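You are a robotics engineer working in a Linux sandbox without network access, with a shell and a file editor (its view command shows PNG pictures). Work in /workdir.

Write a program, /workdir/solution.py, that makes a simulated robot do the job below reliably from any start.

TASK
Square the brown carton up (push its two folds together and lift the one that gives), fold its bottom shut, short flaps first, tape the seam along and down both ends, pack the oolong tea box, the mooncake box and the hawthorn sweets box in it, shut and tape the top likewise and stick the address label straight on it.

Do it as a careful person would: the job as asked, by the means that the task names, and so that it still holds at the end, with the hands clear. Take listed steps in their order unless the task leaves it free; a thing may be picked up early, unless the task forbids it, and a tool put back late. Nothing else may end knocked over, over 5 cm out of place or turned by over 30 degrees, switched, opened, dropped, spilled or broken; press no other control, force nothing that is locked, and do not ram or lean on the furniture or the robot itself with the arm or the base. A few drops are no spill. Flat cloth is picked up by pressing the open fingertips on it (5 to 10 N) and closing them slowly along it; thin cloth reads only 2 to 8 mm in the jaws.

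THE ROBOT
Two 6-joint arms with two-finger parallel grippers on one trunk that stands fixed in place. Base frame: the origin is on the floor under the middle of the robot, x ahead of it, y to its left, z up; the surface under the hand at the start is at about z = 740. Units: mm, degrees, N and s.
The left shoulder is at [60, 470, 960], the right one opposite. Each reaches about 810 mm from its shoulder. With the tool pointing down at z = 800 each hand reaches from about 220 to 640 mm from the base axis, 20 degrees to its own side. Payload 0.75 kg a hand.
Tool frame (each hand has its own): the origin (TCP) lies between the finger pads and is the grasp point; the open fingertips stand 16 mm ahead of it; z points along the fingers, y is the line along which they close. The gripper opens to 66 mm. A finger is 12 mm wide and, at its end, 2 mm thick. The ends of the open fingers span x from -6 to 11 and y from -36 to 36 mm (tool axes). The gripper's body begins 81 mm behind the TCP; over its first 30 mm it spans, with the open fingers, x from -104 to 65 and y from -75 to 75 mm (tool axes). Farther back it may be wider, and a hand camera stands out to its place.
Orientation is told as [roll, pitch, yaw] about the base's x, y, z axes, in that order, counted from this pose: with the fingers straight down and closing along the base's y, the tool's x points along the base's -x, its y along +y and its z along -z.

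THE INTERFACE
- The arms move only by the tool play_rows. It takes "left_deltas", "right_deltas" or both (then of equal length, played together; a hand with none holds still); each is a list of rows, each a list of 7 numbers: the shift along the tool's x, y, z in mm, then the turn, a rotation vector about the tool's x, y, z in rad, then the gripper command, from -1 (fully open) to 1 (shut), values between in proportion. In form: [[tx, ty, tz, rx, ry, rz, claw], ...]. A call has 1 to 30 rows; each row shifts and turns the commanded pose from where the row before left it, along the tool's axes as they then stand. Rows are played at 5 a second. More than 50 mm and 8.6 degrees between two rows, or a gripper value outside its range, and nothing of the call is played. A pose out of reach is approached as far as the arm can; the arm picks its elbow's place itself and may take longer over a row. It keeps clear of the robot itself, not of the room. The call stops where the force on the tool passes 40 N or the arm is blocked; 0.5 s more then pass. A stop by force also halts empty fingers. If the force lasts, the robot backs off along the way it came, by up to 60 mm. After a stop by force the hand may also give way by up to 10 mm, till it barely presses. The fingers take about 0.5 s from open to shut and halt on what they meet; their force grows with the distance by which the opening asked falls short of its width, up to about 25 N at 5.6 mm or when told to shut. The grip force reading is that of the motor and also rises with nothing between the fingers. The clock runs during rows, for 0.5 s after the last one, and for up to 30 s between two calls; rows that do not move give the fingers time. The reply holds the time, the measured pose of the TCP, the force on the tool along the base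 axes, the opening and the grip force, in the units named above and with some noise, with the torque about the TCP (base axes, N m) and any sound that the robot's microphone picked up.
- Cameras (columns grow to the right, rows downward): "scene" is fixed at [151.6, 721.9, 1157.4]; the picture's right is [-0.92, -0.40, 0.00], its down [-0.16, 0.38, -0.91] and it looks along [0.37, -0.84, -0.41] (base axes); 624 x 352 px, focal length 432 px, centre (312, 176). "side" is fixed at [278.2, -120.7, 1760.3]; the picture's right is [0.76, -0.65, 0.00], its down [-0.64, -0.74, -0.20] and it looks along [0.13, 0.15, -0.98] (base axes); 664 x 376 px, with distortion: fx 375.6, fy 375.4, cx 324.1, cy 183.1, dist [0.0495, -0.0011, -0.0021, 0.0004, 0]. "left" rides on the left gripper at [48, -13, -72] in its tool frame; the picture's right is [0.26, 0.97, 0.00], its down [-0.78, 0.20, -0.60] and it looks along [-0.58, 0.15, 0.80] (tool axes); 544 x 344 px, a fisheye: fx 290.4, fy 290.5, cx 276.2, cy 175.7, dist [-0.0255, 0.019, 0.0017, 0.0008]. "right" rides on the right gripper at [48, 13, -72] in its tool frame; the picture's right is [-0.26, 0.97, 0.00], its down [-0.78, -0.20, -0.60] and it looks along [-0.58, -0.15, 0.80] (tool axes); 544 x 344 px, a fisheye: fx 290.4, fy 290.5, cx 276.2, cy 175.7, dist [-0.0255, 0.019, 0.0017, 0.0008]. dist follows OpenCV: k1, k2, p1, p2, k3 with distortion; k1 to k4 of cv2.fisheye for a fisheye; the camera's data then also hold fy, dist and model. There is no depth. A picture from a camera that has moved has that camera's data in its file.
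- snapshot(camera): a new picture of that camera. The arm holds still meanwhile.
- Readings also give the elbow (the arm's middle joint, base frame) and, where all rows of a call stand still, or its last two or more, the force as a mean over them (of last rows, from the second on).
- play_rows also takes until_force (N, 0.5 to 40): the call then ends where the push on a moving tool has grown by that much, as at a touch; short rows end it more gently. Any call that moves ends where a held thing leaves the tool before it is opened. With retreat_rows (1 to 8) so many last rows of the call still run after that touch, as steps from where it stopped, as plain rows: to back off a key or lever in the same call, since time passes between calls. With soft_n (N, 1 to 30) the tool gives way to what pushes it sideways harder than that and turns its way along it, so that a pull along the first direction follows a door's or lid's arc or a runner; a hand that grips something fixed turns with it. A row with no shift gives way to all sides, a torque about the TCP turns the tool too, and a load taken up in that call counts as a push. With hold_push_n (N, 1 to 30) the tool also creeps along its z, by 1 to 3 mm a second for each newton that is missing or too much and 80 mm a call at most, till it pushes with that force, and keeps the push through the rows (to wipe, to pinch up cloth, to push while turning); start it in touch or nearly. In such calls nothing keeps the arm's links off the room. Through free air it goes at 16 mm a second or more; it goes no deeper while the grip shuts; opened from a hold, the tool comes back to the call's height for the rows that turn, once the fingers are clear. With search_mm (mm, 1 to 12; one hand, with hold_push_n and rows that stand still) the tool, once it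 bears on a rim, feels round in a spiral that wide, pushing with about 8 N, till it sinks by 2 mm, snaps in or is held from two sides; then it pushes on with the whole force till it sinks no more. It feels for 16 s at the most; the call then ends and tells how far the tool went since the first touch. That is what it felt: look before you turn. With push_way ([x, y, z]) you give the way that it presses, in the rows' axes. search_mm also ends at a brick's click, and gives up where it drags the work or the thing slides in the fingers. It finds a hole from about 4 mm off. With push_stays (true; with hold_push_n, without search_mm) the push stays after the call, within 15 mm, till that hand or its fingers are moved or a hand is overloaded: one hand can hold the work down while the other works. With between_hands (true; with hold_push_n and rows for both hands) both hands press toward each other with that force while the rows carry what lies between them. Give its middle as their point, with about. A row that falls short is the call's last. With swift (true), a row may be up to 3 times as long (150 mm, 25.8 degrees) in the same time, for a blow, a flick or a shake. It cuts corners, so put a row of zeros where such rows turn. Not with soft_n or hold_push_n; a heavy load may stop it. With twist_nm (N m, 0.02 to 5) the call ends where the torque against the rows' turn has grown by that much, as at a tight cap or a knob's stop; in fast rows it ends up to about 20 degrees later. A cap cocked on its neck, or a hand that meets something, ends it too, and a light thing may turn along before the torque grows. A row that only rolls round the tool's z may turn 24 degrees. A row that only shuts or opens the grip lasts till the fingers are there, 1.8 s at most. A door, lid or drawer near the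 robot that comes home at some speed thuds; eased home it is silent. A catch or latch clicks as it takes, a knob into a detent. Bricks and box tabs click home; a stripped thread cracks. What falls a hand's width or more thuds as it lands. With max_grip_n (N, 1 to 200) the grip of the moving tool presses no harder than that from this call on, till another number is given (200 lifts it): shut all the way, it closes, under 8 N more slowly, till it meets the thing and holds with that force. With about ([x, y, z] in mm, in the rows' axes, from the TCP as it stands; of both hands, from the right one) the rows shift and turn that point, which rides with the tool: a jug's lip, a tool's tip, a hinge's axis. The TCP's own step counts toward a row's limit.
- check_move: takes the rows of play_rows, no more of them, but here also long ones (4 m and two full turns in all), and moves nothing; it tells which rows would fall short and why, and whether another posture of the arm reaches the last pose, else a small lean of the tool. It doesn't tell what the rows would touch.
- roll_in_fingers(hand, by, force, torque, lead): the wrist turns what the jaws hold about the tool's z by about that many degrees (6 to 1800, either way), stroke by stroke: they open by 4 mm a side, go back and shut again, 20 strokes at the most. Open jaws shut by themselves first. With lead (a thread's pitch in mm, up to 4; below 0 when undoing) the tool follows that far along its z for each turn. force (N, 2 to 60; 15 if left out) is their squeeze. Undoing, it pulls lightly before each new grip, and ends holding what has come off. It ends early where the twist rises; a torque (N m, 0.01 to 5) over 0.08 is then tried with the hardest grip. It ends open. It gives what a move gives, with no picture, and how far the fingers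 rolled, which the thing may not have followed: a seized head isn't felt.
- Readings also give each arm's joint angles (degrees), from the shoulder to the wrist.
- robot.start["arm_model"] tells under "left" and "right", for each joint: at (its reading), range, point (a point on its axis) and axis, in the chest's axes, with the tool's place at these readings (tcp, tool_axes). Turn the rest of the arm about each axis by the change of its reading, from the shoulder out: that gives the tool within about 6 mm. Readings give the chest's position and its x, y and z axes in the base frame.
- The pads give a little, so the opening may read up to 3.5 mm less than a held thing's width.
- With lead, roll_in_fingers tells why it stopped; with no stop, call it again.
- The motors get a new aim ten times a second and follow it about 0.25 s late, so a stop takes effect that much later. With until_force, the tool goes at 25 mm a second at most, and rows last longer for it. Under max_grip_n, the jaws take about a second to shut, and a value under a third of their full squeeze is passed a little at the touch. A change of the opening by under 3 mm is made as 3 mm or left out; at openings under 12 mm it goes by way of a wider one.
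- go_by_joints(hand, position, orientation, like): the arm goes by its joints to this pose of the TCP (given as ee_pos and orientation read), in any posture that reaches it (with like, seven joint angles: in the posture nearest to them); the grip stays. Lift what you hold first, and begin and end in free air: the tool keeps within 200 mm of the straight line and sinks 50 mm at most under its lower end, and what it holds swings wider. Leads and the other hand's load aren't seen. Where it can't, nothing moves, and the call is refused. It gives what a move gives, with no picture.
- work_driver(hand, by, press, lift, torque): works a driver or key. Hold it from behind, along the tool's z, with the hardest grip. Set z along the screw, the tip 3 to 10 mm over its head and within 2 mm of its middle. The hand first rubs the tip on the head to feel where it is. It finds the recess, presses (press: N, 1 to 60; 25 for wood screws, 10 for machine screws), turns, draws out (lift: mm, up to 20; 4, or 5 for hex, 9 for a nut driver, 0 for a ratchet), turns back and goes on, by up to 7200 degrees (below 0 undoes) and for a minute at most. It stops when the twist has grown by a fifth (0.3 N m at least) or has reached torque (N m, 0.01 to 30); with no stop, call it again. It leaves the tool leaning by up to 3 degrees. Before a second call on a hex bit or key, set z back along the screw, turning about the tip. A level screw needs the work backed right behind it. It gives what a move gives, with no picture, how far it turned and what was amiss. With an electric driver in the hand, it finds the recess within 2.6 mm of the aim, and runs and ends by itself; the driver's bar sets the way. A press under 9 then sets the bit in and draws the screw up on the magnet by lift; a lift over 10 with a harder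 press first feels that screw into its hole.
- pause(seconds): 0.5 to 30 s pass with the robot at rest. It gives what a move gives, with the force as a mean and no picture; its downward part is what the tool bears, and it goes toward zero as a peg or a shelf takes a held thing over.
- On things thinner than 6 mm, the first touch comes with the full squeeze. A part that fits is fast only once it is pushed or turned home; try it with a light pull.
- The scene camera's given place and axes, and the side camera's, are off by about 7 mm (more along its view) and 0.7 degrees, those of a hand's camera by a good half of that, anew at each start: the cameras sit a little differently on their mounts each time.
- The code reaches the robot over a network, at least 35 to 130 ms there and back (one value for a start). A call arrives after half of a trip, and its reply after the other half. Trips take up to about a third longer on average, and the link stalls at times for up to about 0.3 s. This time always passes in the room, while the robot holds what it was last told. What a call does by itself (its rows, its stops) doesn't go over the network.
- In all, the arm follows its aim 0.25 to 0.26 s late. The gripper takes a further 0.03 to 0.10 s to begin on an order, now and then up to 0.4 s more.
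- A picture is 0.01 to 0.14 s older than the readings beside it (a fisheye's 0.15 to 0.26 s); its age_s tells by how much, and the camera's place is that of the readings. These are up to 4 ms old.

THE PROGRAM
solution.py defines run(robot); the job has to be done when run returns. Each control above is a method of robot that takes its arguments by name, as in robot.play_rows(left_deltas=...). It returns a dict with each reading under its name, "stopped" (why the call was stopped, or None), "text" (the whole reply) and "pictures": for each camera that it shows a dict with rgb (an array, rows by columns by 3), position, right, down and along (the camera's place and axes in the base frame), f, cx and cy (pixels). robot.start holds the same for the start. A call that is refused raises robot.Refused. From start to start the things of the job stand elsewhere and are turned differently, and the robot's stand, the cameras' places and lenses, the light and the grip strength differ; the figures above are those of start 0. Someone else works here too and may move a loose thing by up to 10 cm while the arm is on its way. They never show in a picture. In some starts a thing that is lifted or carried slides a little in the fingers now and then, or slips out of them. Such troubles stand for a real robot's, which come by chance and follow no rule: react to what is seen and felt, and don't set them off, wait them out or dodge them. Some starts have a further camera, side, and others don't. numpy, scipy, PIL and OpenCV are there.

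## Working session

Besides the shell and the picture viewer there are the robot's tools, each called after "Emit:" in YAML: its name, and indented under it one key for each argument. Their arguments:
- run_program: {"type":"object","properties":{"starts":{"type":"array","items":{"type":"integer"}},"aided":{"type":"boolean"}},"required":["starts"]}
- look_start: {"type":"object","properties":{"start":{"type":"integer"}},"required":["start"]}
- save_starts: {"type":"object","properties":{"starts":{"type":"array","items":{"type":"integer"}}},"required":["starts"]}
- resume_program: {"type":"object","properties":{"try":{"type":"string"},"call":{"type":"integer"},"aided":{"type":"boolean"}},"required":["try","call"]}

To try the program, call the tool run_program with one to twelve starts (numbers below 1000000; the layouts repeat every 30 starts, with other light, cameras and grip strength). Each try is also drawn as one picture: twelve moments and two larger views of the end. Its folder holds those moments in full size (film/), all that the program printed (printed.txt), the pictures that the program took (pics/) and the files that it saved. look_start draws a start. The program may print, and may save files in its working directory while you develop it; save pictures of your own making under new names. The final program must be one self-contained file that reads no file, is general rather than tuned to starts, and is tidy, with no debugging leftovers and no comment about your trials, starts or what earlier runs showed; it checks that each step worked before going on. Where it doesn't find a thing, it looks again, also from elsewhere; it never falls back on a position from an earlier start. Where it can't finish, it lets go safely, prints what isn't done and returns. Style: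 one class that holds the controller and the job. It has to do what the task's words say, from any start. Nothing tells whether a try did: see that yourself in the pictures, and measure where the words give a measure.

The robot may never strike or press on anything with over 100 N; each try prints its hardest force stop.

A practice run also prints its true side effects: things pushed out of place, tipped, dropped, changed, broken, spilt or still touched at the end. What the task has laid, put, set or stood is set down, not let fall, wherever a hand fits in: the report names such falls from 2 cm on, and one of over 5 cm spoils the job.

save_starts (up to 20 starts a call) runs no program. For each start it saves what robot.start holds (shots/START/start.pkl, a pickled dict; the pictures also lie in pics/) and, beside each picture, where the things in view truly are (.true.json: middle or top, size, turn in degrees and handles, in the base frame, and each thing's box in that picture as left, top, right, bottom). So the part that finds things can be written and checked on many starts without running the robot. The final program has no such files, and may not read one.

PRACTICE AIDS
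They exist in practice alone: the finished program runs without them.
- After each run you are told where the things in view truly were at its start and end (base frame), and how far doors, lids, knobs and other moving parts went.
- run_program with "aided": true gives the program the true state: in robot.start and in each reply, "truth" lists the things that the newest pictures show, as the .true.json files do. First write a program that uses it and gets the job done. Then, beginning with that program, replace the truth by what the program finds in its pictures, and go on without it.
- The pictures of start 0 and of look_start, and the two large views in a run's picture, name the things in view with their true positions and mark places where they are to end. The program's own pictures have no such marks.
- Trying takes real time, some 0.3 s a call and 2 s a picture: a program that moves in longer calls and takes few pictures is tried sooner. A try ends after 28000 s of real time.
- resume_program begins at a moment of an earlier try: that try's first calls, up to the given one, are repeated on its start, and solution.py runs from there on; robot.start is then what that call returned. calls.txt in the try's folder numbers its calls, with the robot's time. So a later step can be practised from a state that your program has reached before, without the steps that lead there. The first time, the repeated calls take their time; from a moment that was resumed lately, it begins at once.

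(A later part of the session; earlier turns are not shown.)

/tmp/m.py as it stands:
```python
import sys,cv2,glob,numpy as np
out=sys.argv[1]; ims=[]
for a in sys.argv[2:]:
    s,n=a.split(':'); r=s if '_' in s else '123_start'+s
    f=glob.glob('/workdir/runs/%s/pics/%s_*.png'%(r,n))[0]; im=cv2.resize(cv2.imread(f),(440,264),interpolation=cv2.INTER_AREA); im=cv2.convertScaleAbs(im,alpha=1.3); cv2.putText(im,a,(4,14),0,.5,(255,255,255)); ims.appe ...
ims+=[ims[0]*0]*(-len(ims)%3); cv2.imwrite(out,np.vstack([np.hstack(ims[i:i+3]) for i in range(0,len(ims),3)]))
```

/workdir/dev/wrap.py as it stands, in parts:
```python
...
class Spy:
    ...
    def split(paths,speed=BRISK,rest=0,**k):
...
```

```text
truly, parts that move: brown carton left wall turns from 90 (shut) to 0 (open) degrees: 2 at the start, 2 to 135 on the way, 89 at the end; brown carton left bottom flap turns from 90 (shut) to 0 (open) degrees: 0 at the start, 0 to 142.2 on the way, 89.7 at the end; brown carton left top flap turns from 90 (shut) to 0 (open) degrees: 0 at the start, -1.6 to 141.4 on the way, 90 at the end; brown carton front bottom flap turns from 90 (shut) to 0 (open) degrees: 0 at the start, -0.4 to 90.4 on the way, 90 at the end; brown carton front top flap turns from 90 (shut) to 0 (open) degrees: 0 at the start, -108.4 to 90.4 on the way, 90.3 at the end; brown carton back wall turns from 90 (shut) to 0 (open) degrees: 178 at the start, 45 to 178 on the way, 91 at the end; brown carton back bottom flap turns from 90 (shut) to 0 (open) degrees: 0 at the start, -7.1 to 90.4 on the way, 90 at the end; brown carton back top flap turns from 90 (shut) to 0 (open) degrees: 0 at the start, -112 to 90.3 on the way, 90.3 at the end
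Trying to pack the mooncake box: the mooncake box is not in the hand
The job is done.

start 60: the program ran to its end; ended at 971 s after 582 calls; force stops 0; side effects: none; picture: runs/125_start60/film.png
truly, at the start (base frame, mm): brown carton middle [424.0, 168.0, 742.0], turned -27.0 degrees; oolong tea box middle [332.0, -155.0, 760.0], turned 70.0 degrees; brown carton inside top [404.0, 128.0, 813.0], turned -27.0 degrees; mooncake box middle [454.0, -150.0, 758.0], turned 154.0 degrees; hawthorn sweets box middle [347.0, -350.0, 756.0], turned 99.0 degrees; address label middle [518.0, -365.0, 815.0], turned -120.0 degrees; brown carton left bottom flap middle [360.0, 107.0, 748.0], turned to 0.0 degrees (shut 90.0, open 0.0); brown carton left wall middle [397.0, 181.0, 748.0], turned to 2.0 degrees (shut 90.0, open 0.0); brown carton front bottom flap middle [385.0, 91.0, 742.0], turned to 0.0 degrees (shut 90.0, open 0.0); brown carton left top flap middle [433.0, 255.0, 748.0], turned to 0.0 degrees (shut 90.0, open 0.0); brown carton front top flap middle [462.0, 245.0, 742.0], turned to 0.0 degrees (shut 90.0, open 0.0); brown carton back bottom flap middle [510.0, 28.0, 751.0], turned to 0.0 degrees (shut 90.0, open 0.0); brown carton back wall middle [549.0, 105.0, 751.0], turned to 178.0 degrees (shut 90.0, open 0.0); brown carton back top flap middle [587.0, 183.0, 751.0], turned to 0.0 degrees (shut 90.0, open 0.0); label feeder middle [541.0, -378.0, 777.0], turned -120.0 degrees
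truly, at the end (base frame, mm): brown carton middle [299.0, 94.0, 792.0], turned 48.0 degrees; address label middle [367.0, 42.0, 845.0], turned -43.0 degrees; brown carton right top flap middle [398.0, 96.0, 839.0], turned to 90.0 degrees (shut 90.0, open 0.0); brown carton front top flap middle [325.0, 70.0, 843.0], turned to 90.3 degrees (shut 90.0, open 0.0); brown carton right wall middle [421.0, 123.0, 792.0], turned to 88.6 degrees (shut 90.0, open 0.0); brown carton back top flap middle [381.0, 24.0, 843.0], turned to 90.4 degrees (shut 90.0, open 0.0); brown carton left top flap middle [309.0, -2.0, 839.0], turned to 90.0 degrees (shut 90.0, open 0.0); brown carton left wall middle [285.0, -29.0, 792.0], turned to 88.6 degrees (shut 90.0, open 0.0); brown carton back wall middle [408.0, 0.0, 792.0], turned to 91.4 degrees (shut 90.0, open 0.0); label feeder middle [541.0, -378.0, 777.0], turned -120.0 degrees; red tape gun middle [571.0, 387.0, 769.0], turned -22.0 degrees
truly, parts that move: brown carton left bottom flap turns from 90 (shut) to 0 (open) degrees: 0 at the start, 0 to 143 on the way, 89.7 at the end; brown carton left wall turns from 90 (shut) to 0 (open) degrees: 2 at the start, 2 to 135 on the way, 88.6 at the end; brown carton front bottom flap turns from 90 (shut) to 0 (open) degrees: 0 at the start, -1.3 to 90.4 on the way, 90 at the end; brown carton left top flap turns from 90 (shut) to 0 (open) degrees: 0 at the start, -0.1 to 141.5 on the way, 90 at the end; brown carton front top flap turns from 90 (shut) to 0 (open) degrees: 0 at the start, -110 to 90.4 on the way, 90.3 at the end; brown carton back bottom flap turns from 90 (shut) to 0 (open) degrees: 0 at the start, -8.3 to 90.4 on the way, 90 at the end; brown carton back wall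 turns from 90 (shut) to 0 (open) degrees: 178 at the start, 45 to 178 on the way, 91.4 at the end; brown carton back top flap turns from 90 (shut) to 0 (open) degrees: 0 at the start, -116.9 to 90.4 on the way, 90.4 at the end
The job is done.

start 61: the program ran to its end; ended at 1082 s after 668 calls; force stops 0; side effects: none; picture: runs/125_start61/film.png
truly, at the start (base frame, mm): brown carton middle [458.0, 223.0, 742.0], turned -2.0 degrees; oolong tea box middle [386.0, -261.0, 760.0], turned 65.0 degrees; brown carton inside top [456.0, 179.0, 813.0], turned -2.0 degrees; mooncake box middle [628.0, -356.0, 758.0], turned 155.0 degrees; hawthorn sweets box middle [402.0, -63.0, 756.0], turned -173.0 degrees; address label middle [615.0, -217.0, 815.0], turned -74.0 degrees; brown carton left bottom flap middle [425.0, 142.0, 748.0], turned to 0.0 degrees (shut 90.0, open 0.0); brown carton front bottom flap middle [455.0, 137.0, 742.0], turned to 0.0 degrees (shut 90.0, open 0.0); brown carton left wall middle [428.0, 224.0, 748.0], turned to 2.0 degrees (shut 90.0, open 0.0); brown carton left top flap middle [430.0, 306.0, 748.0], turned to 0.0 degrees (shut 90.0, open 0.0); brown carton front top flap middle [460.0, 310.0, 742.0], turned to 0.0 degrees (shut 90.0, open 0.0); brown carton back bottom flap middle [595.0, 133.0, 751.0], turned to 0.0 degrees (shut 90.0, open 0.0); brown carton back wall middle [597.0, 219.0, 751.0], turned to 178.0 degrees (shut 90.0, open 0.0); brown carton back top flap middle [600.0, 306.0, 751.0], turned to 0.0 degrees (shut 90.0, open 0.0); label feeder middle [640.0, -209.0, 777.0], turned -74.0 degrees; brown carton right top flap middle [630.0, 301.0, 744.0], turned to -0.0 degrees (shut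 90.0, open 0.0)
truly, at the end (base frame, mm): brown carton middle [281.0, 93.0, 792.0], turned 47.0 degrees; address label middle [339.0, 38.0, 845.0], turned -42.0 degrees; brown carton right top flap middle [381.0, 93.0, 839.0], turned to 90.0 degrees (shut 90.0, open 0.0); brown carton front top flap middle [307.0, 69.0, 843.0], turned to 90.3 degrees (shut 90.0, open 0.0); brown carton right wall middle [405.0, 120.0, 792.0], turned to 88.4 degrees (shut 90.0, open 0.0); brown carton back top flap middle [363.0, 22.0, 843.0], turned to 90.3 degrees (shut 90.0, open 0.0); brown carton left top flap middle [290.0, -2.0, 839.0], turned to 90.0 degrees (shut 90.0, open 0.0); brown carton left wall middle [266.0, -29.0, 792.0], turned to 88.4 degrees (shut 90.0, open 0.0); brown carton back wall middle [389.0, -2.0, 792.0], turned to 91.6 degrees (shut 90.0, open 0.0); red tape gun middle [486.0, 476.0, 769.0], turned 8.0 degrees; label feeder middle [640.0, -209.0, 777.0], turned -74.0 degrees
truly, parts that move: brown carton left bottom flap turns from 90 (shut) to 0 (open) degrees: 0 at the start, 0 to 143.5 on the way, 89.7 at the end; brown carton front bottom flap turns from 90 (shut) to 0 (open) degrees: 0 at the start, -1.4 to 90.4 on the way, 90 at the end; brown carton left wall turns from 90 (shut) to 0 (open) degrees: 2 at the start, 2 to 135 on the way, 88.4 at the end; brown carton left top flap turns from 90 (shut) to 0 (open) degrees: 0 at the start, -1.4 to 141.5 on the way, 90 at the end; brown carton front top flap turns from 90 (shut) to 0 (open) degrees: 0 at the start, -110.2 to 90.4 on the way, 90.3 at the end; brown carton back bottom flap turns from 90 (shut) to 0 (open) degrees: 0 at the start, -7.1 to 90.4 on the way, 90 at the end; brown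 carton back wall turns from 90 (shut) to 0 (open) degrees: 178 at the start, 45 to 178 on the way, 91.6 at the end; brown carton back top flap turns from 90 (shut) to 0 (open) degrees: 0 at the start, -118.9 to 90.3 on the way, 90.3 at the end
Trying to shut and tape the bottom: the left hand does not reach [431. 456. 850.]
Trying to pack the oolong tea box: the oolong tea box is not in the hand
The job is done.

start 62: the program ran to its end; ended at 980 s after 594 calls; force stops 0; side effects: none; picture: runs/125_start62/film.png
truly, at the start (base frame, mm): brown carton middle [408.0, 167.0, 742.0], turned -87.0 degrees; oolong tea box middle [307.0, -173.0, 760.0], turned 124.0 degrees; brown carton inside top [363.0, 164.0, 813.0], turned -87.0 degrees; mooncake box middle [438.0, -179.0, 758.0], turned -65.0 degrees; hawthorn sweets box middle [479.0, -358.0, 756.0], turned -35.0 degrees; address label middle [597.0, -187.0, 815.0], turned -121.0 degrees; brown carton right bottom flap middle [335.0, -7.0, 744.0], turned to -0.0 degrees (shut 90.0, open 0.0); brown carton right wall middle [417.0, -3.0, 744.0], turned to 2.0 degrees (shut 90.0, open 0.0); brown carton back bottom flap middle [329.0, 22.0, 751.0], turned to 0.0 degrees (shut 90.0, open 0.0); brown carton back wall middle [416.0, 27.0, 751.0], turned to 178.0 degrees (shut 90.0, open 0.0); label feeder middle [620.0, -200.0, 777.0], turned -121.0 degrees; brown carton front bottom flap middle [322.0, 162.0, 742.0], turned to 0.0 degrees (shut 90.0, open 0.0); brown carton left bottom flap middle [324.0, 192.0, 748.0], turned to 0.0 degrees (shut 90.0, open 0.0); brown carton back top flap middle [502.0, 32.0, 751.0], turned to 0.0 degrees (shut 90.0, open 0.0); brown carton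 left wall middle [406.0, 197.0, 748.0], turned to 2.0 degrees (shut 90.0, open 0.0); brown carton left top flap middle [489.0, 202.0, 748.0], turned to 0.0 degrees (shut 90.0, open 0.0)
truly, at the end (base frame, mm): brown carton middle [288.0, 99.0, 792.0], turned 50.0 degrees; address label middle [355.0, 51.0, 845.0], turned -42.0 degrees; brown carton right top flap middle [387.0, 104.0, 839.0], turned to 90.0 degrees (shut 90.0, open 0.0); brown carton front top flap middle [315.0, 76.0, 843.0], turned to 90.3 degrees (shut 90.0, open 0.0); brown carton right wall middle [410.0, 131.0, 792.0], turned to 88.5 degrees (shut 90.0, open 0.0); brown carton back top flap middle [372.0, 32.0, 843.0], turned to 90.3 degrees (shut 90.0, open 0.0); brown carton left top flap middle [300.0, 4.0, 839.0], turned to 90.0 degrees (shut 90.0, open 0.0); brown carton left wall middle [278.0, -24.0, 792.0], turned to 88.5 degrees (shut 90.0, open 0.0); brown carton front bottom flap middle [315.0, 76.0, 742.0], turned to 90.0 degrees (shut 90.0, open 0.0); brown carton back wall middle [399.0, 9.0, 792.0], turned to 91.5 degrees (shut 90.0, open 0.0); red tape gun middle [465.0, 447.0, 769.0], turned 4.0 degrees; label feeder middle [619.0, -200.0, 777.0], turned -121.0 degrees
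truly, parts that move: brown carton right bottom flap turns from 90 (shut) to 0 (open) degrees: -0 at the start, -0 to 142.3 on the way, 89.7 at the end; brown carton right wall turns from 90 (shut) to 0 (open) degrees: 2 at the start, 2 to 135 on the way, 88.5 at the end; brown carton back bottom flap turns from 90 (shut) to 0 (open) degrees: 0 at the start, -10.2 to 90.3 on the way, 90 at the end; brown carton back wall turns from 90 (shut) to 0 (open) degrees: 178 at the start, 45 to 178 on the way, 91.5 at the end; brown carton front bottom flap turns from 90 (shut) to 0 (open) degrees: 0 at the start, -0.3 to 90.4 on the way, 90 at the end; brown carton left bottom flap turns from 90 (shut) to 0 (open) degrees: 0 at the start, 0 to 142.9 on the way, 89.7 at the end; brown carton back top flap turns from 90 (shut) to 0 (open) degrees: 0 at the start, -115.4 to 90.3 on the way, 90.3 at the end; brown carton left wall turns from 90 (shut) to 0 (open) degrees: 2 at the start, 2 to 135 on the way, 88.5 at the end
The job is done.

start 63: the program ran to its end; ended at 1272 s after 781 calls; force stops 0; side effects: none; picture: runs/125_start63/film.png
truly, at the start (base frame, mm): brown carton middle [497.0, 159.0, 742.0], turned -81.0 degrees; oolong tea box middle [364.0, -234.0, 760.0], turned -35.0 degrees; brown carton inside top [453.0, 152.0, 813.0], turned -81.0 degrees; mooncake box middle [522.0, -164.0, 758.0], turned -95.0 degrees; hawthorn sweets box middle [487.0, -322.0, 756.0], turned -51.0 degrees; address label middle [670.0, -201.0, 815.0], turned -73.0 degrees; brown carton left bottom flap middle [411.0, 176.0, 748.0], turned to 0.0 degrees (shut 90.0, open 0.0); brown carton front bottom flap middle [412.0, 145.0, 742.0],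 turned to 0.0 degrees (shut 90.0, open 0.0); brown carton left wall middle [492.0, 189.0, 748.0], turned to 2.0 degrees (shut 90.0, open 0.0); brown carton back bottom flap middle [435.0, 7.0, 751.0], turned to 0.0 degrees (shut 90.0, open 0.0); brown carton left top flap middle [574.0, 202.0, 748.0], turned to 0.0 degrees (shut 90.0, open 0.0); brown carton back wall middle [520.0, 21.0, 751.0], turned to 178.0 degrees (shut 90.0, open 0.0); brown carton front top flap middle [582.0, 173.0, 742.0], turned to 0.0 degrees (shut 90.0, open 0.0); brown carton back top flap middle [605.0, 35.0, 751.0], turned to 0.0 degrees (shut 90.0, open 0.0); red tape gun middle [585.0, 451.0, 769.0], turned -3.0 degrees; label feeder middle [694.0, -193.0, 777.0], turned -73.0 degrees
truly, at the end (base frame, mm): brown carton middle [289.0, 98.0, 792.0], turned 45.0 degrees; address label middle [347.0, 39.0, 845.0], turned -45.0 degrees; brown carton right top flap middle [388.0, 94.0, 839.0], turned to 90.4 degrees (shut 90.0, open 0.0); brown carton front top flap middle [314.0, 73.0, 843.0], turned to 90.4 degrees (shut 90.0, open 0.0); brown carton right wall middle [413.0, 120.0, 792.0], turned to 89.0 degrees (shut 90.0, open 0.0); brown carton back top flap middle [367.0, 23.0, 843.0], turned to 90.4 degrees (shut 90.0, open 0.0); brown carton left top flap middle [294.0, 1.0, 839.0], turned to 90.4 degrees (shut 90.0, open 0.0); brown carton left wall middle [269.0, -24.0, 792.0], turned to 89.0 degrees (shut 90.0, open 0.0); brown carton back wall middle [392.0, -2.0, 792.0], turned to 91.0 degrees (shut 90.0, open 0.0)
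truly, parts that move: brown carton left bottom flap turns from 90 (shut) to 0 (open) degrees: 0 at the start, 0 to 142 on the way, 89.7 at the end; brown carton front bottom flap turns from 90 (shut) to 0 (open) degrees: 0 at the start, -0.5 to 90.5 on the way, 90 at the end; brown carton left wall turns from 90 (shut) to 0 (open) degrees: 2 at the start, 2 to 135 on the way, 89 at the end; brown carton back bottom flap turns from 90 (shut) to 0 (open) degrees: 0 at the start, -7.5 to 90.5 on the way, 90 at the end; brown carton left top flap turns from 90 (shut) to 0 (open) degrees: 0 at the start, -0.7 to 141.5 on the way, 90.4 at the end; brown carton back wall turns from 90 (shut) to 0 (open) degrees: 178 at the start, 45 to 178 on the way, 91 at the end; brown carton front top flap turns from 90 (shut) to 0 (open) degrees: 0 at the start, -109.1 to 90.5 on the way, 90.4 at the end; brown carton back top flap turns from 90 (shut) to 0 (open) degrees: 0 at the start, -117.6 to 90.4 on the way, 90.4 at the end
Trying to shut and tape the bottom: the arm was stopped (stopped in row 8 (left hand): the held thing left the tool; the commanded pose is now the measured one)
The job is done.

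start 66: the program ran to its end; ended at 950 s after 566 calls; force stops 0; side effects: none; picture: runs/125_start66/film.png
truly, at the start (base frame, mm): brown carton middle [392.0, 182.0, 742.0], turned -18.0 degrees; oolong tea box middle [314.0, -410.0, 760.0], turned -59.0 degrees; brown carton inside top [379.0, 140.0, 813.0], turned -18.0 degrees; mooncake box middle [369.0, -169.0, 758.0], turned -71.0 degrees; hawthorn sweets box middle [444.0, -395.0, 756.0], turned 177.0 degrees; address label middle [575.0, -143.0, 815.0], turned -100.0 degrees; brown carton left bottom flap middle [338.0, 113.0, 748.0], turned to 0.0 degrees (shut 90.0, open 0.0); brown carton front bottom flap middle [366.0, 100.0, 742.0], turned to 0.0 degrees (shut 90.0, open 0.0); brown carton left wall middle [364.0, 191.0, 748.0], turned to 2.0 degrees (shut 90.0, open 0.0); brown carton back bottom flap middle [499.0, 57.0, 751.0], turned to 0.0 degrees (shut 90.0, open 0.0); brown carton back wall middle [525.0, 139.0, 751.0], turned to 178.0 degrees (shut 90.0, open 0.0); brown carton left top flap middle [389.0, 270.0, 748.0], turned to 0.0 degrees (shut 90.0, open 0.0); brown carton front top flap middle [419.0, 264.0, 742.0], turned to 0.0 degrees (shut 90.0, open 0.0); brown carton back top flap middle [552.0, 221.0, 751.0], turned to 0.0 degrees (shut 90.0, open 0.0); brown carton right top flap middle [579.0, 208.0, 744.0], turned to -0.0 degrees (shut 90.0, open 0.0); label feeder middle [600.0, -147.0, 777.0], turned -100.0 degrees
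truly, at the end (base frame, mm): brown carton middle [295.0, 97.0, 792.0], turned 45.0 degrees; address label middle [357.0, 38.0, 845.0], turned -47.0 degrees; brown carton right top flap middle [394.0, 94.0, 839.0], turned to 90.5 degrees (shut 90.0, open 0.0); brown carton front top flap middle [321.0, 71.0, 843.0], turned to 90.3 degrees (shut 90.0, open 0.0); brown carton right wall middle [419.0, 119.0, 792.0], turned to 89.1 degrees (shut 90.0, open 0.0); brown carton back top flap middle [374.0, 22.0, 843.0], turned to 90.4 degrees (shut 90.0, open 0.0); brown carton left top flap middle [301.0, 0.0, 839.0], turned to 90.5 degrees (shut 90.0, open 0.0); brown carton left wall middle [276.0, -26.0, 792.0], turned to 89.1 degrees (shut 90.0, open 0.0); brown carton back wall middle [399.0, -3.0, 792.0], turned to 90.9 degrees (shut 90.0, open 0.0); red tape gun middle [477.0, 470.0, 769.0], turned -12.0 degrees; label feeder middle [600.0, -147.0, 777.0], turned -100.0 degrees
truly, parts that move: brown carton left bottom flap turns from 90 (shut) to 0 (open) degrees: 0 at the start, 0 to 142.4 on the way, 89.7 at the end; brown carton front bottom flap turns from 90 (shut) to 0 (open) degrees: 0 at the start, -0.6 to 90.6 on the way, 90 at the end; brown carton left wall turns from 90 (shut) to 0 (open) degrees: 2 at the start, 2 to 135 on the way, 89.1 at the end; brown carton back bottom flap turns from 90 (shut) to 0 (open) degrees: 0 at the start, -11.4 to 90.5 on the way, 90 at the end; brown carton back wall turns from 90 (shut) to 0 (open) degrees: 178 at the start, 45 to 178 on the way, 90.9 at the end; brown carton left top flap turns from 90 (shut) to 0 (open) degrees: 0 at the start, -1.5 to 141.5 on the way, 90.5 at the end; brown carton front top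 flap turns from 90 (shut) to 0 (open) degrees: 0 at the start, -108.7 to 90.5 on the way, 90.3 at the end; brown carton back top flap turns from 90 (shut) to 0 (open) degrees: 0 at the start, -118.1 to 90.4 on the way, 90.4 at the end
The job is done.

start 67: the program ran to its end; ended at 866 s after 518 calls; force stops 0; side effects: none; picture: runs/125_start67/film.png
truly, at the start (base frame, mm): oolong tea box middle [336.0, -268.0, 760.0], turned 60.0 degrees; brown carton inside top [375.0, 107.0, 813.0], turned -88.0 degrees; mooncake box middle [459.0, -354.0, 758.0], turned 76.0 degrees; hawthorn sweets box middle [320.0, -436.0, 756.0], turned -87.0 degrees; address label middle [651.0, -282.0, 815.0], turned -79.0 degrees; label feeder middle [676.0, -277.0, 777.0], turned -79.0 degrees; brown carton right wall middle [427.0, -62.0, 744.0], turned to 2.0 degrees (shut 90.0, open 0.0); brown carton left bottom flap middle [336.0, 135.0, 748.0], turned to 0.0 degrees (shut 90.0, open 0.0); brown carton front bottom flap middle [334.0, 105.0, 742.0], turned to 0.0 degrees (shut 90.0, open 0.0); brown carton right bottom flap middle [345.0, -65.0, 744.0], turned to -0.0 degrees (shut 90.0, open 0.0); brown carton right top flap middle [509.0, -58.0, 744.0], turned to -0.0 degrees (shut 90.0, open 0.0); brown carton back wall middle [426.0, -31.0, 751.0], turned to 178.0 degrees (shut 90.0, open 0.0); brown carton back bottom flap middle [339.0, -35.0, 751.0], turned to 0.0 degrees (shut 90.0, open 0.0); brown carton back top flap middle [512.0, -28.0, 751.0], turned to 0.0 degrees (shut 90.0, open 0.0); brown carton left wall middle [419.0, 139.0, 748.0], turned to 2.0 degrees (shut 90.0, open 0.0); brown carton left top flap middle [501.0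, 142.0, 748.0], turned to 0.0 degrees (shut 90.0, open 0.0)
truly, at the end (base frame, mm): brown carton middle [290.0, 92.0, 792.0], turned 50.0 degrees; address label middle [350.0, 39.0, 845.0], turned -39.0 degrees; brown carton right top flap middle [389.0, 97.0, 839.0], turned to 90.0 degrees (shut 90.0, open 0.0); brown carton front top flap middle [318.0, 69.0, 843.0], turned to 90.3 degrees (shut 90.0, open 0.0); brown carton right wall middle [411.0, 125.0, 792.0], turned to 89.1 degrees (shut 90.0, open 0.0); brown carton back top flap middle [375.0, 24.0, 843.0], turned to 90.3 degrees (shut 90.0, open 0.0); brown carton left top flap middle [304.0, -4.0, 839.0], turned to 90.1 degrees (shut 90.0, open 0.0); red tape gun middle [441.0, 356.0, 769.0], turned 12.0 degrees; brown carton left wall middle [281.0, -32.0, 792.0], turned to 89.1 degrees (shut 90.0, open 0.0); brown carton back wall middle [402.0, 1.0, 792.0], turned to 90.9 degrees (shut 90.0, open 0.0)
truly, parts that move: brown carton right wall turns from 90 (shut) to 0 (open) degrees: 2 at the start, 2 to 135 on the way, 89.1 at the end; brown carton left bottom flap turns from 90 (shut) to 0 (open) degrees: 0 at the start, 0 to 142.6 on the way, 89.7 at the end; brown carton front bottom flap turns from 90 (shut) to 0 (open) degrees: 0 at the start, -0.5 to 90.5 on the way, 90 at the end; brown carton right bottom flap turns from 90 (shut) to 0 (open) degrees: -0 at the start, -0 to 142.4 on the way, 89.7 at the end; brown carton right top flap turns from 90 (shut) to 0 (open) degrees: -0 at the start, -0 to 136.8 on the way, 90 at the end; brown carton back wall turns from 90 (shut) to 0 (open) degrees: 178 at the start, 45 to 178 on the way, 90.9 at the end; brown carton back bottom flap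 turns from 90 (shut) to 0 (open) degrees: 0 at the start, -7.8 to 90.4 on the way, 90 at the end; brown carton back top flap turns from 90 (shut) to 0 (open) degrees: 0 at the start, -117 to 90.4 on the way, 90.3 at the end
The job is done.

start 68: the program ran to its end; ended at 990 s after 578 calls; force stops 0; side effects: none; picture: runs/125_start68/film.png
truly, at the start (base frame, mm): oolong tea box middle [365.0, -222.0, 760.0], turned 90.0 degrees; brown carton inside top [353.0, 159.0, 813.0], turned -92.0 degrees; mooncake box middle [467.0, -236.0, 758.0], turned -120.0 degrees; hawthorn sweets box middle [328.0, -450.0, 756.0], turned 85.0 degrees; address label middle [592.0, -298.0, 815.0], turned -103.0 degrees; brown carton left bottom flap middle [316.0, 191.0, 748.0], turned to 0.0 degrees (shut 90.0, open 0.0); brown carton front bottom flap middle [311.0, 161.0, 742.0], turned to 0.0 degrees (shut 90.0, open 0.0); brown carton left wall middle [398.0, 188.0, 748.0], turned to 2.0 degrees (shut 90.0, open 0.0); brown carton back bottom flap middle [305.0, 22.0, 751.0], turned to 0.0 degrees (shut 90.0, open 0.0); brown carton back wall middle [391.0, 18.0, 751.0], turned to 178.0 degrees (shut 90.0, open 0.0); brown carton right bottom flap middle [307.0, -9.0, 744.0], turned to -0.0 degrees (shut 90.0, open 0.0); brown carton left top flap middle [481.0, 184.0, 748.0], turned to 0.0 degrees (shut 90.0, open 0.0); brown carton front top flap middle [483.0, 154.0, 742.0], turned to 0.0 degrees (shut 90.0, open 0.0); brown carton back top flap middle [477.0, 14.0, 751.0], turned to 0.0 degrees (shut 90.0, open 0.0); red tape gun middle [448.0, 400.0, 769.0], turned 9.0 degrees; label feeder middle [617.0, -304.0, 777.0], turned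 -103.0 degrees
truly, at the end (base frame, mm): brown carton middle [283.0, 98.0, 792.0], turned 47.0 degrees; address label middle [347.0, 39.0, 846.0], turned -46.0 degrees; brown carton right top flap middle [382.0, 98.0, 839.0], turned to 90.0 degrees (shut 90.0, open 0.0); brown carton front top flap middle [309.0, 74.0, 843.0], turned to 90.3 degrees (shut 90.0, open 0.0); brown carton right wall middle [406.0, 124.0, 792.0], turned to 88.8 degrees (shut 90.0, open 0.0); brown carton back top flap middle [363.0, 26.0, 843.0], turned to 90.4 degrees (shut 90.0, open 0.0); brown carton left top flap middle [290.0, 2.0, 839.0], turned to 90.0 degrees (shut 90.0, open 0.0); brown carton left wall middle [266.0, -24.0, 792.0], turned to 88.8 degrees (shut 90.0, open 0.0); red tape gun middle [452.0, 401.0, 769.0], turned 10.0 degrees; brown carton back wall middle [389.0, 2.0, 792.0], turned to 91.2 degrees (shut 90.0, open 0.0); label feeder middle [617.0, -304.0, 777.0], turned -103.0 degrees
truly, parts that move: brown carton left bottom flap turns from 90 (shut) to 0 (open) degrees: 0 at the start, 0 to 142.7 on the way, 89.7 at the end; brown carton front bottom flap turns from 90 (shut) to 0 (open) degrees: 0 at the start, -0.6 to 90.5 on the way, 90 at the end; brown carton left wall turns from 90 (shut) to 0 (open) degrees: 2 at the start, 2 to 135 on the way, 88.8 at the end; brown carton back bottom flap turns from 90 (shut) to 0 (open) degrees: 0 at the start, -9.3 to 90.5 on the way, 90 at the end; brown carton back wall turns from 90 (shut) to 0 (open) degrees: 178 at the start, 45 to 178 on the way, 91.2 at the end; brown carton right bottom flap turns from 90 (shut) to 0 (open) degrees: -0 at the start, -0 to 142.9 on the way, 89.7 at the end; brown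 carton left top flap turns from 90 (shut) to 0 (open) degrees: 0 at the start, 0 to 141.5 on the way, 90 at the end; brown carton front top flap turns from 90 (shut) to 0 (open) degrees: 0 at the start, -109.9 to 90.4 on the way, 90.3 at the end
The job is done.

start 70: the program ran to its end; ended at 1038 s after 636 calls; force stops 0; side effects: none; picture: runs/125_start70/film.png
truly, at the start (base frame, mm): brown carton middle [401.0, 149.0, 742.0], turned -104.0 degrees; oolong tea box middle [335.0, -212.0, 760.0], turned -171.0 degrees; brown carton inside top [357.0, 159.0, 813.0], turned -104.0 degrees; mooncake box middle [610.0, 57.0, 758.0], turned 89.0 degrees; hawthorn sweets box middle [430.0, -298.0, 756.0], turned -4.0 degrees; address label middle [603.0, -198.0, 815.0], turned -124.0 degrees; brown carton left bottom flap middle [328.0, 198.0, 748.0], turned to 0.0 degrees (shut 90.0, open 0.0); brown carton front bottom flap middle [317.0, 170.0, 742.0], turned to 0.0 degrees (shut 90.0, open 0.0); brown carton left wall middle [408.0, 178.0, 748.0], turned to 2.0 degrees (shut 90.0, open 0.0); brown carton back wall middle [367.0, 13.0, 751.0], turned to 178.0 degrees (shut 90.0, open 0.0); brown carton back bottom flap middle [283.0, 34.0, 751.0], turned to 0.0 degrees (shut 90.0, open 0.0); brown carton right bottom flap middle [279.0, 4.0, 744.0], turned to -0.0 degrees (shut 90.0, open 0.0); brown carton back top flap middle [450.0, -8.0, 751.0], turned to 0.0 degrees (shut 90.0, open 0.0); brown carton left top flap middle [488.0, 158.0, 748.0], turned to 0.0 degrees (shut 90.0, open 0.0); brown carton front top flap middle [484.0, 128.0, 742.0], turned to 0.0 degrees (shut 90.0, open 0.0); label feeder middle [624.0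, -212.0, 777.0], turned -124.0 degrees
truly, at the end (base frame, mm): brown carton middle [292.0, 108.0, 792.0], turned 44.0 degrees; address label middle [355.0, 45.0, 845.0], turned -48.0 degrees; brown carton front top flap middle [317.0, 82.0, 843.0], turned to 90.3 degrees (shut 90.0, open 0.0); brown carton right top flap middle [391.0, 102.0, 839.0], turned to 90.1 degrees (shut 90.0, open 0.0); brown carton right wall middle [416.0, 127.0, 792.0], turned to 89.0 degrees (shut 90.0, open 0.0); brown carton back top flap middle [369.0, 31.0, 843.0], turned to 90.4 degrees (shut 90.0, open 0.0); brown carton left top flap middle [295.0, 11.0, 839.0], turned to 90.2 degrees (shut 90.0, open 0.0); brown carton left wall middle [269.0, -14.0, 792.0], turned to 89.0 degrees (shut 90.0, open 0.0); brown carton back wall middle [393.0, 6.0, 792.0], turned to 91.0 degrees (shut 90.0, open 0.0); red tape gun middle [475.0, 469.0, 769.0], turned 28.0 degrees; label feeder middle [624.0, -212.0, 777.0], turned -124.0 degrees
truly, parts that move: brown carton left bottom flap turns from 90 (shut) to 0 (open) degrees: 0 at the start, 0 to 142.9 on the way, 89.7 at the end; brown carton front bottom flap turns from 90 (shut) to 0 (open) degrees: 0 at the start, 0 to 90.4 on the way, 90 at the end; brown carton left wall turns from 90 (shut) to 0 (open) degrees: 2 at the start, 2 to 135 on the way, 89 at the end; brown carton back wall turns from 90 (shut) to 0 (open) degrees: 178 at the start, 45 to 178 on the way, 91 at the end; brown carton back bottom flap turns from 90 (shut) to 0 (open) degrees: 0 at the start, -9.5 to 90.4 on the way, 90.2 at the end; brown carton right bottom flap turns from 90 (shut) to 0 (open) degrees: -0 at the start, -0 to 143 on the way, 89.7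 at the end; brown carton back top flap turns from 90 (shut) to 0 (open) degrees: 0 at the start, -120.6 to 90.4 on the way, 90.4 at the end; brown carton left top flap turns from 90 (shut) to 0 (open) degrees: 0 at the start, 0 to 141.5 on the way, 90.2 at the end
The job is done.

start 85: the program ran to its end; ended at 1162 s after 698 calls; force stops 0; side effects: none; picture: runs/125_start85/film.png
truly, at the start (base frame, mm): oolong tea box middle [296.0, -173.0, 760.0], turned -18.0 degrees; brown carton inside top [367.0, 140.0, 813.0], turned -80.0 degrees; mooncake box middle [519.0, -315.0, 758.0], turned 9.0 degrees; hawthorn sweets box middle [381.0, -387.0, 756.0], turned 14.0 degrees; address label middle [466.0, -172.0, 815.0], turned -61.0 degrees; brown carton back bottom flap middle [351.0, -5.0, 751.0], turned to 0.0 degrees (shut 90.0, open 0.0); brown carton front bottom flap middle [326.0, 132.0, 742.0], turned to 0.0 degrees (shut 90.0, open 0.0); brown carton left bottom flap middle [325.0, 163.0, 748.0], turned to 0.0 degrees (shut 90.0, open 0.0); brown carton back wall middle [436.0, 10.0, 751.0], turned to 178.0 degrees (shut 90.0, open 0.0); brown carton left wall middle [406.0, 177.0, 748.0], turned to 2.0 degrees (shut 90.0, open 0.0); brown carton left top flap middle [487.0, 192.0, 748.0], turned to 0.0 degrees (shut 90.0, open 0.0); brown carton back top flap middle [521.0, 25.0, 751.0], turned to 0.0 degrees (shut 90.0, open 0.0); brown carton front top flap middle [496.0, 163.0, 742.0], turned to 0.0 degrees (shut 90.0, open 0.0); label feeder middle [488.0, -159.0, 777.0], turned -61.0 degrees; red tape gun middle [420.0, 396.0, 769.0], turned 15.0 degrees
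truly, at the end (base frame, mm): brown carton middle [285.0, 97.0, 792.0], turned 49.0 degrees; address label middle [350.0, 42.0, 846.0], turned -41.0 degrees; brown carton right top flap middle [384.0, 100.0, 839.0], turned to 90.0 degrees (shut 90.0, open 0.0); brown carton front top flap middle [312.0, 73.0, 843.0], turned to 90.3 degrees (shut 90.0, open 0.0); brown carton right wall middle [407.0, 127.0, 792.0], turned to 88.8 degrees (shut 90.0, open 0.0); brown carton back top flap middle [369.0, 28.0, 843.0], turned to 90.4 degrees (shut 90.0, open 0.0); brown carton left top flap middle [297.0, 1.0, 839.0], turned to 90.0 degrees (shut 90.0, open 0.0); label feeder middle [488.0, -159.0, 777.0], turned -61.0 degrees; brown carton left wall middle [274.0, -26.0, 792.0], turned to 88.8 degrees (shut 90.0, open 0.0); red tape gun middle [425.0, 401.0, 769.0], turned 15.0 degrees; brown carton back wall middle [396.0, 5.0, 792.0], turned to 91.2 degrees (shut 90.0, open 0.0)
truly, parts that move: brown carton back bottom flap turns from 90 (shut) to 0 (open) degrees: 0 at the start, -13.1 to 90.4 on the way, 90.2 at the end; brown carton front bottom flap turns from 90 (shut) to 0 (open) degrees: 0 at the start, -0.9 to 90.4 on the way, 90 at the end; brown carton left bottom flap turns from 90 (shut) to 0 (open) degrees: 0 at the start, 0 to 142.1 on the way, 89.7 at the end; brown carton back wall turns from 90 (shut) to 0 (open) degrees: 178 at the start, 45 to 178 on the way, 91.2 at the end; brown carton left wall turns from 90 (shut) to 0 (open) degrees: 2 at the start, 2 to 135 on the way, 88.8 at the end; brown carton left top flap turns from 90 (shut) to 0 (open) degrees: 0 at the start, 0 to 141.4 on the way, 90 at the end; brown carton back top flap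 turns from 90 (shut) to 0 (open) degrees: 0 at the start, -117.8 to 90.4 on the way, 90.4 at the end; brown carton front top flap turns from 90 (shut) to 0 (open) degrees: 0 at the start, -106.9 to 90.4 on the way, 90.3 at the end
Trying to pack the mooncake box: the mooncake box is not in the hand
The job is done.
```

```bash
cd /workdir; cp solution.py /tmp/sol_125.py; cat > /tmp/endm.py <<'EOF'
import sys,glob,cv2,numpy as np
ims=[]
for r in sys.argv[1:]:
    n=lambda f:int(f.split('/')[-1].split('_')[0])
    f=sorted(glob.glob(f'/workdir/runs/{r}/pics/*_scene.png'),key=n)[-1]
    im=cv2.imread(f); im=cv2.resize(im,(480,270),interpolation=cv2.INTER_AREA)
    im=cv2.convertScaleAbs(im,alpha=1.25); cv2.putText(im,r,(4,14),0,.5,(0,0,255)); ims.append(im)
ims+=[ims[0]*0]*(-len(ims)%3); cv2.imwrite('/workdir/v/b.png',np.vstack([np.hstack(ims[i:i+3]) for i in range(0,len(ims),3)]))
EOF
python3 /tmp/endm.py 125_start{71,110,69,60,61,62,63,66,67,68,70,85}; awk '$2>240 && $2<420' runs/125_start71/calls.txt | awk '{printf "%s:%s:%s ", $1,$2,substr($4,1,4)}'; echo; ls runs/125_start71/pics | grep png | awk -F_ '$1>100 && $1<260' | tr '\n' ' '; ls runs/125_start71/film
```

```text
148:240.9:play 149:261.5:paus 150:264.1:play 151:269.1:play 152:269.2:snap 153:269.4:snap 154:269.5:snap 155:269.6:snap 156:273.1:play 157:274.5:play 158:277.9:play 159:278.9:play 160:280.9:play 161:282.6:play 162:284.2:play 163:286.1:play 164:286.1:snap 165:286.3:snap 166:286.4:snap 167:290.0:play 168:290.0:snap 169:290.2:snap 170:290.3:snap 171:296.5:play 172:296.6:snap 173:298.2:play 174:299.1:play 175:301.1:play 176:304.0:play 177:307.2:play 178:308.6:play 179:310.3:play 180:310.4:snap 181:310.6:snap 182:316.2:play 183:318.4:play 184:320.6:play 185:322.3:play 186:324.1:play 187:326.8:play 188:326.9:snap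 189:327.0:snap 190:328.4:play 191:331.6:play 192:332.9:play 193:336.2:play 194:338.1:play 195:340.7:play 196:343.0:play 197:345.4:play 198:345.4:snap 199:345.6:snap 200:348.9:play 201:350.8:play 202:354.2:play 203:356.5:play 204:359.3:play 205:361.2:play 206:364.0:play 207:365.7:play 208:367.2:play 209:369.4:play 210:374.8:play 211:376.5:play 212:378.1:play 213:381.2:play 214:382.4:play 215:383.3:play 216:384.6:play 217:385.8:play 218:387.1:play 219:390.7:play 220:390.8:snap 221:390.9:snap 222:391.1:snap 223:391.2:snap 224:397.7:play 225:397.7:snap 226:397.8:snap 227:398.0:snap 228:398.1:snap 229:405.2:play 230:405.2:snap 231:405.4:snap 232:405.5:snap 233:405.7:snap 234:412.7:play 235:412.7:snap 236:412.8:snap 237:413.0:snap 238:413.1:snap 239:419.3:play 240:419.3:snap 241:419.5:snap 242:419.6:snap 243:419.7:snap 
105_left.png 106_right.png 107_scene.png 108_side.png 110_left.png 111_right.png 112_scene.png 113_side.png 135_left.png 136_right.png 137_scene.png 138_side.png 151_left.png 152_right.png 153_scene.png 154_side.png 164_left.png 165_right.png 166_scene.png 167_side.png 176_left.png 177_right.png 178_scene.png 179_side.png 189_left.png 190_scene.png 191_side.png 193_left.png 194_scene.png 195_side.png 197_left.png 206_scene.png 207_side.png 215_scene.png 216_side.png 226_scene.png 227_side.png 250_left.png 251_right.png 252_scene.png 253_side.png 255_left.png 256_right.png 257_scene.png 258_side.png 00_0s.png
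01_213s.png
02_456s.png
03_611s.png
04_677s.png
05_739s.png
06_789s.png
07_824s.png
08_854s.png
09_898s.png
10_934s.png
11_983s.png
```

View /workdir/v/b.png

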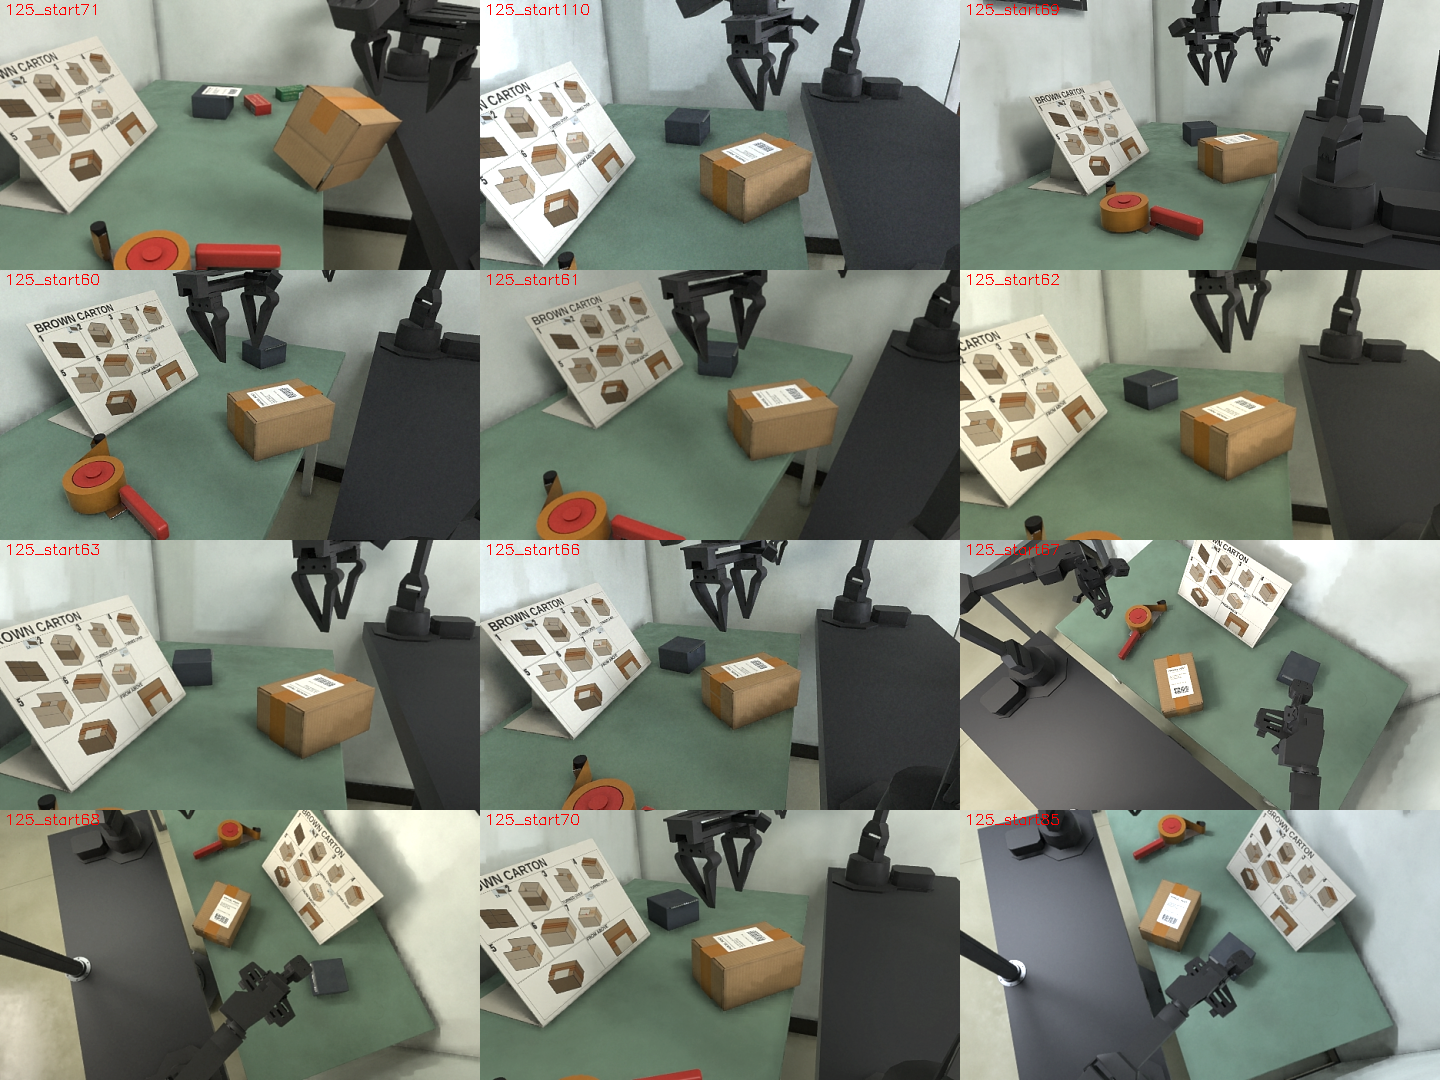

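View /workdir/runs/125_start71/film.png

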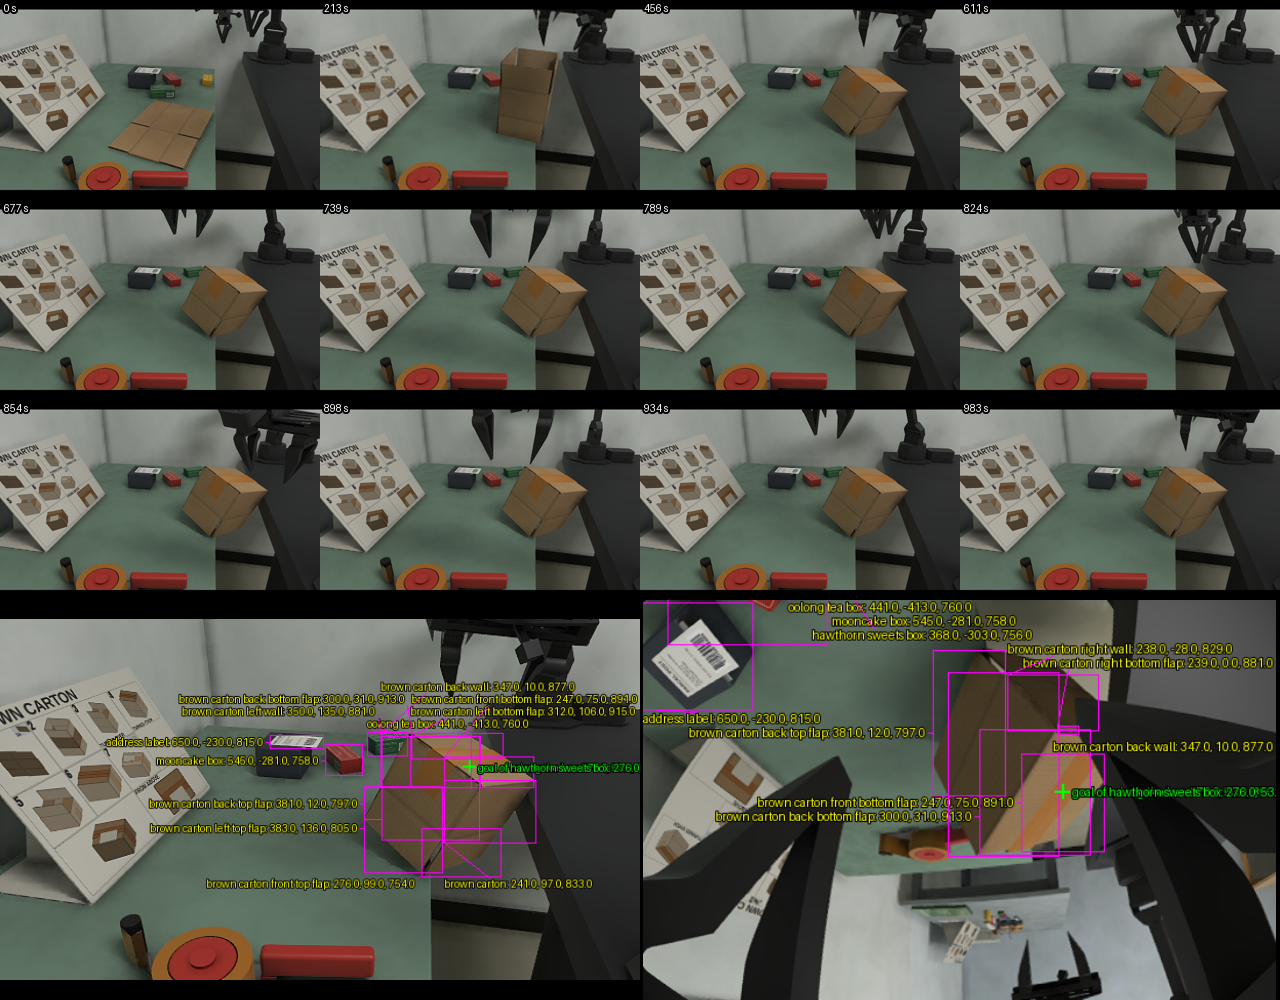

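```bash
cd /workdir; L=$(ls runs/125_start63/pics | grep left.png | sort -n | tail -1 | cut -d_ -f1); python3 /tmp/m.py v/a.png 125_start71:206 125_start71:215 125_start71:226 125_start71:207 125_start71:216 125_start71:227 125_start71:253 125_start71:252 125_start63:$L; sed -n '/    def astride(/,/^$/p;/    def retire(/,/^$/p;/    def travel(/,/    def look(/p' dev/job.py | head -60; grep -n "^TAPE_DROP\|^ON_END\|^HOLD_AT\|^TOP_PRESS\|TAPE_DROP =" dev/job.py; ls runs/125_start63/pics | grep png | sort -n | awk -F_ '$1>170 && $1<330' | tr '\n' ' '
```

```text
    def travel(self, targets, rest=0):
        """Swings hands by their joints from one pose in free air to another: {hand: waypoint}."""
        ends = {}
        for hand, target in targets.items():
            ends[hand] = inverse(hand, target['place'], target['axes'])
            if self.goal[hand]['q'][4] < 0:
                self.by_joints(hand, ends[hand])
            elif hand in self.adrift or norm(self.lag(hand)) > 15:
                self.by_joints(hand, self.goal[hand]['q'])
            self.trim[hand] = np.zeros(6)
        for count in itertools.count(1):
            paths = {hand: [forward(hand, q) for q in np.linspace(self.goal[hand]['q'], end, count + 1)]
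                     for hand, end in ends.items()}
            if all(norm(b[0] - a[0]) < 34 and np.trace(a[1].T @ b[1]) > 1 + 2 * cos(7)
                   for path in paths.values() for a, b in zip(path, path[1:])):
                break
        self.go({hand: [{**targets[hand], **aim(*pose)} for pose in path[1:]] for hand, path in paths.items()},
                FAST, rest)

    def retire(self, *hands):
    def retire(self, *hands):
        """Takes hands from free air to their resting places, where they look at the carton."""
        """Takes hands from free air to their resting places, where they look at the carton."""
        self.travel({hand: {**REST[hand], 'claw': OPEN, 'push': NO_PUSH} for hand in hands}, rest=2)
        self.travel({hand: {**REST[hand], 'claw': OPEN, 'push': NO_PUSH} for hand in hands}, rest=2)


    def wait(self, seconds):
        self.reading = self.robot.pause(seconds=seconds)

    # ------------------------------------------------------------------------------- seeing

    def look(self, *cameras):
    def astride(self, along, force, lift=0):
        """The waypoint of the right hand with a fingertip on each side of the seam."""
        pose = self.things['carton'][1]
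        return tip_aim(placed(vec(along, 0, self.level + ON_BOTTOM + lift), pose), facing(pose[2] + 40, 45),
                       opening(60), -force * UP, 1)

563:TAPE_DROP, HOLD_AT, ON_END = 66, 64, 103 + ROLLER_RADIUS
180_left.png 181_scene.png 182_side.png 184_left.png 185_scene.png 186_side.png 188_left.png 199_scene.png 200_side.png 208_scene.png 209_side.png 219_scene.png 220_side.png 271_left.png 272_right.png 273_scene.png 274_side.png 276_left.png 277_right.png 278_scene.png 279_side.png 281_left.png 282_right.png 283_scene.png 284_side.png 286_left.png 287_right.png 288_scene.png 289_side.png 291_left.png 292_right.png 293_scene.png 294_side.png 296_left.png 297_right.png 298_scene.png 299_side.png 301_left.png 302_right.png 303_scene.png 304_side.png 306_left.png 307_right.png 308_scene.png 309_side.png 311_left.png 312_right.png 313_scene.png 314_side.png 316_left.png 317_right.png 318_scene.png 319_side.png 321_left.png 322_right.png 323_scene.png 324_side.png 326_left.png 327_scene.png 328_side.png 
```

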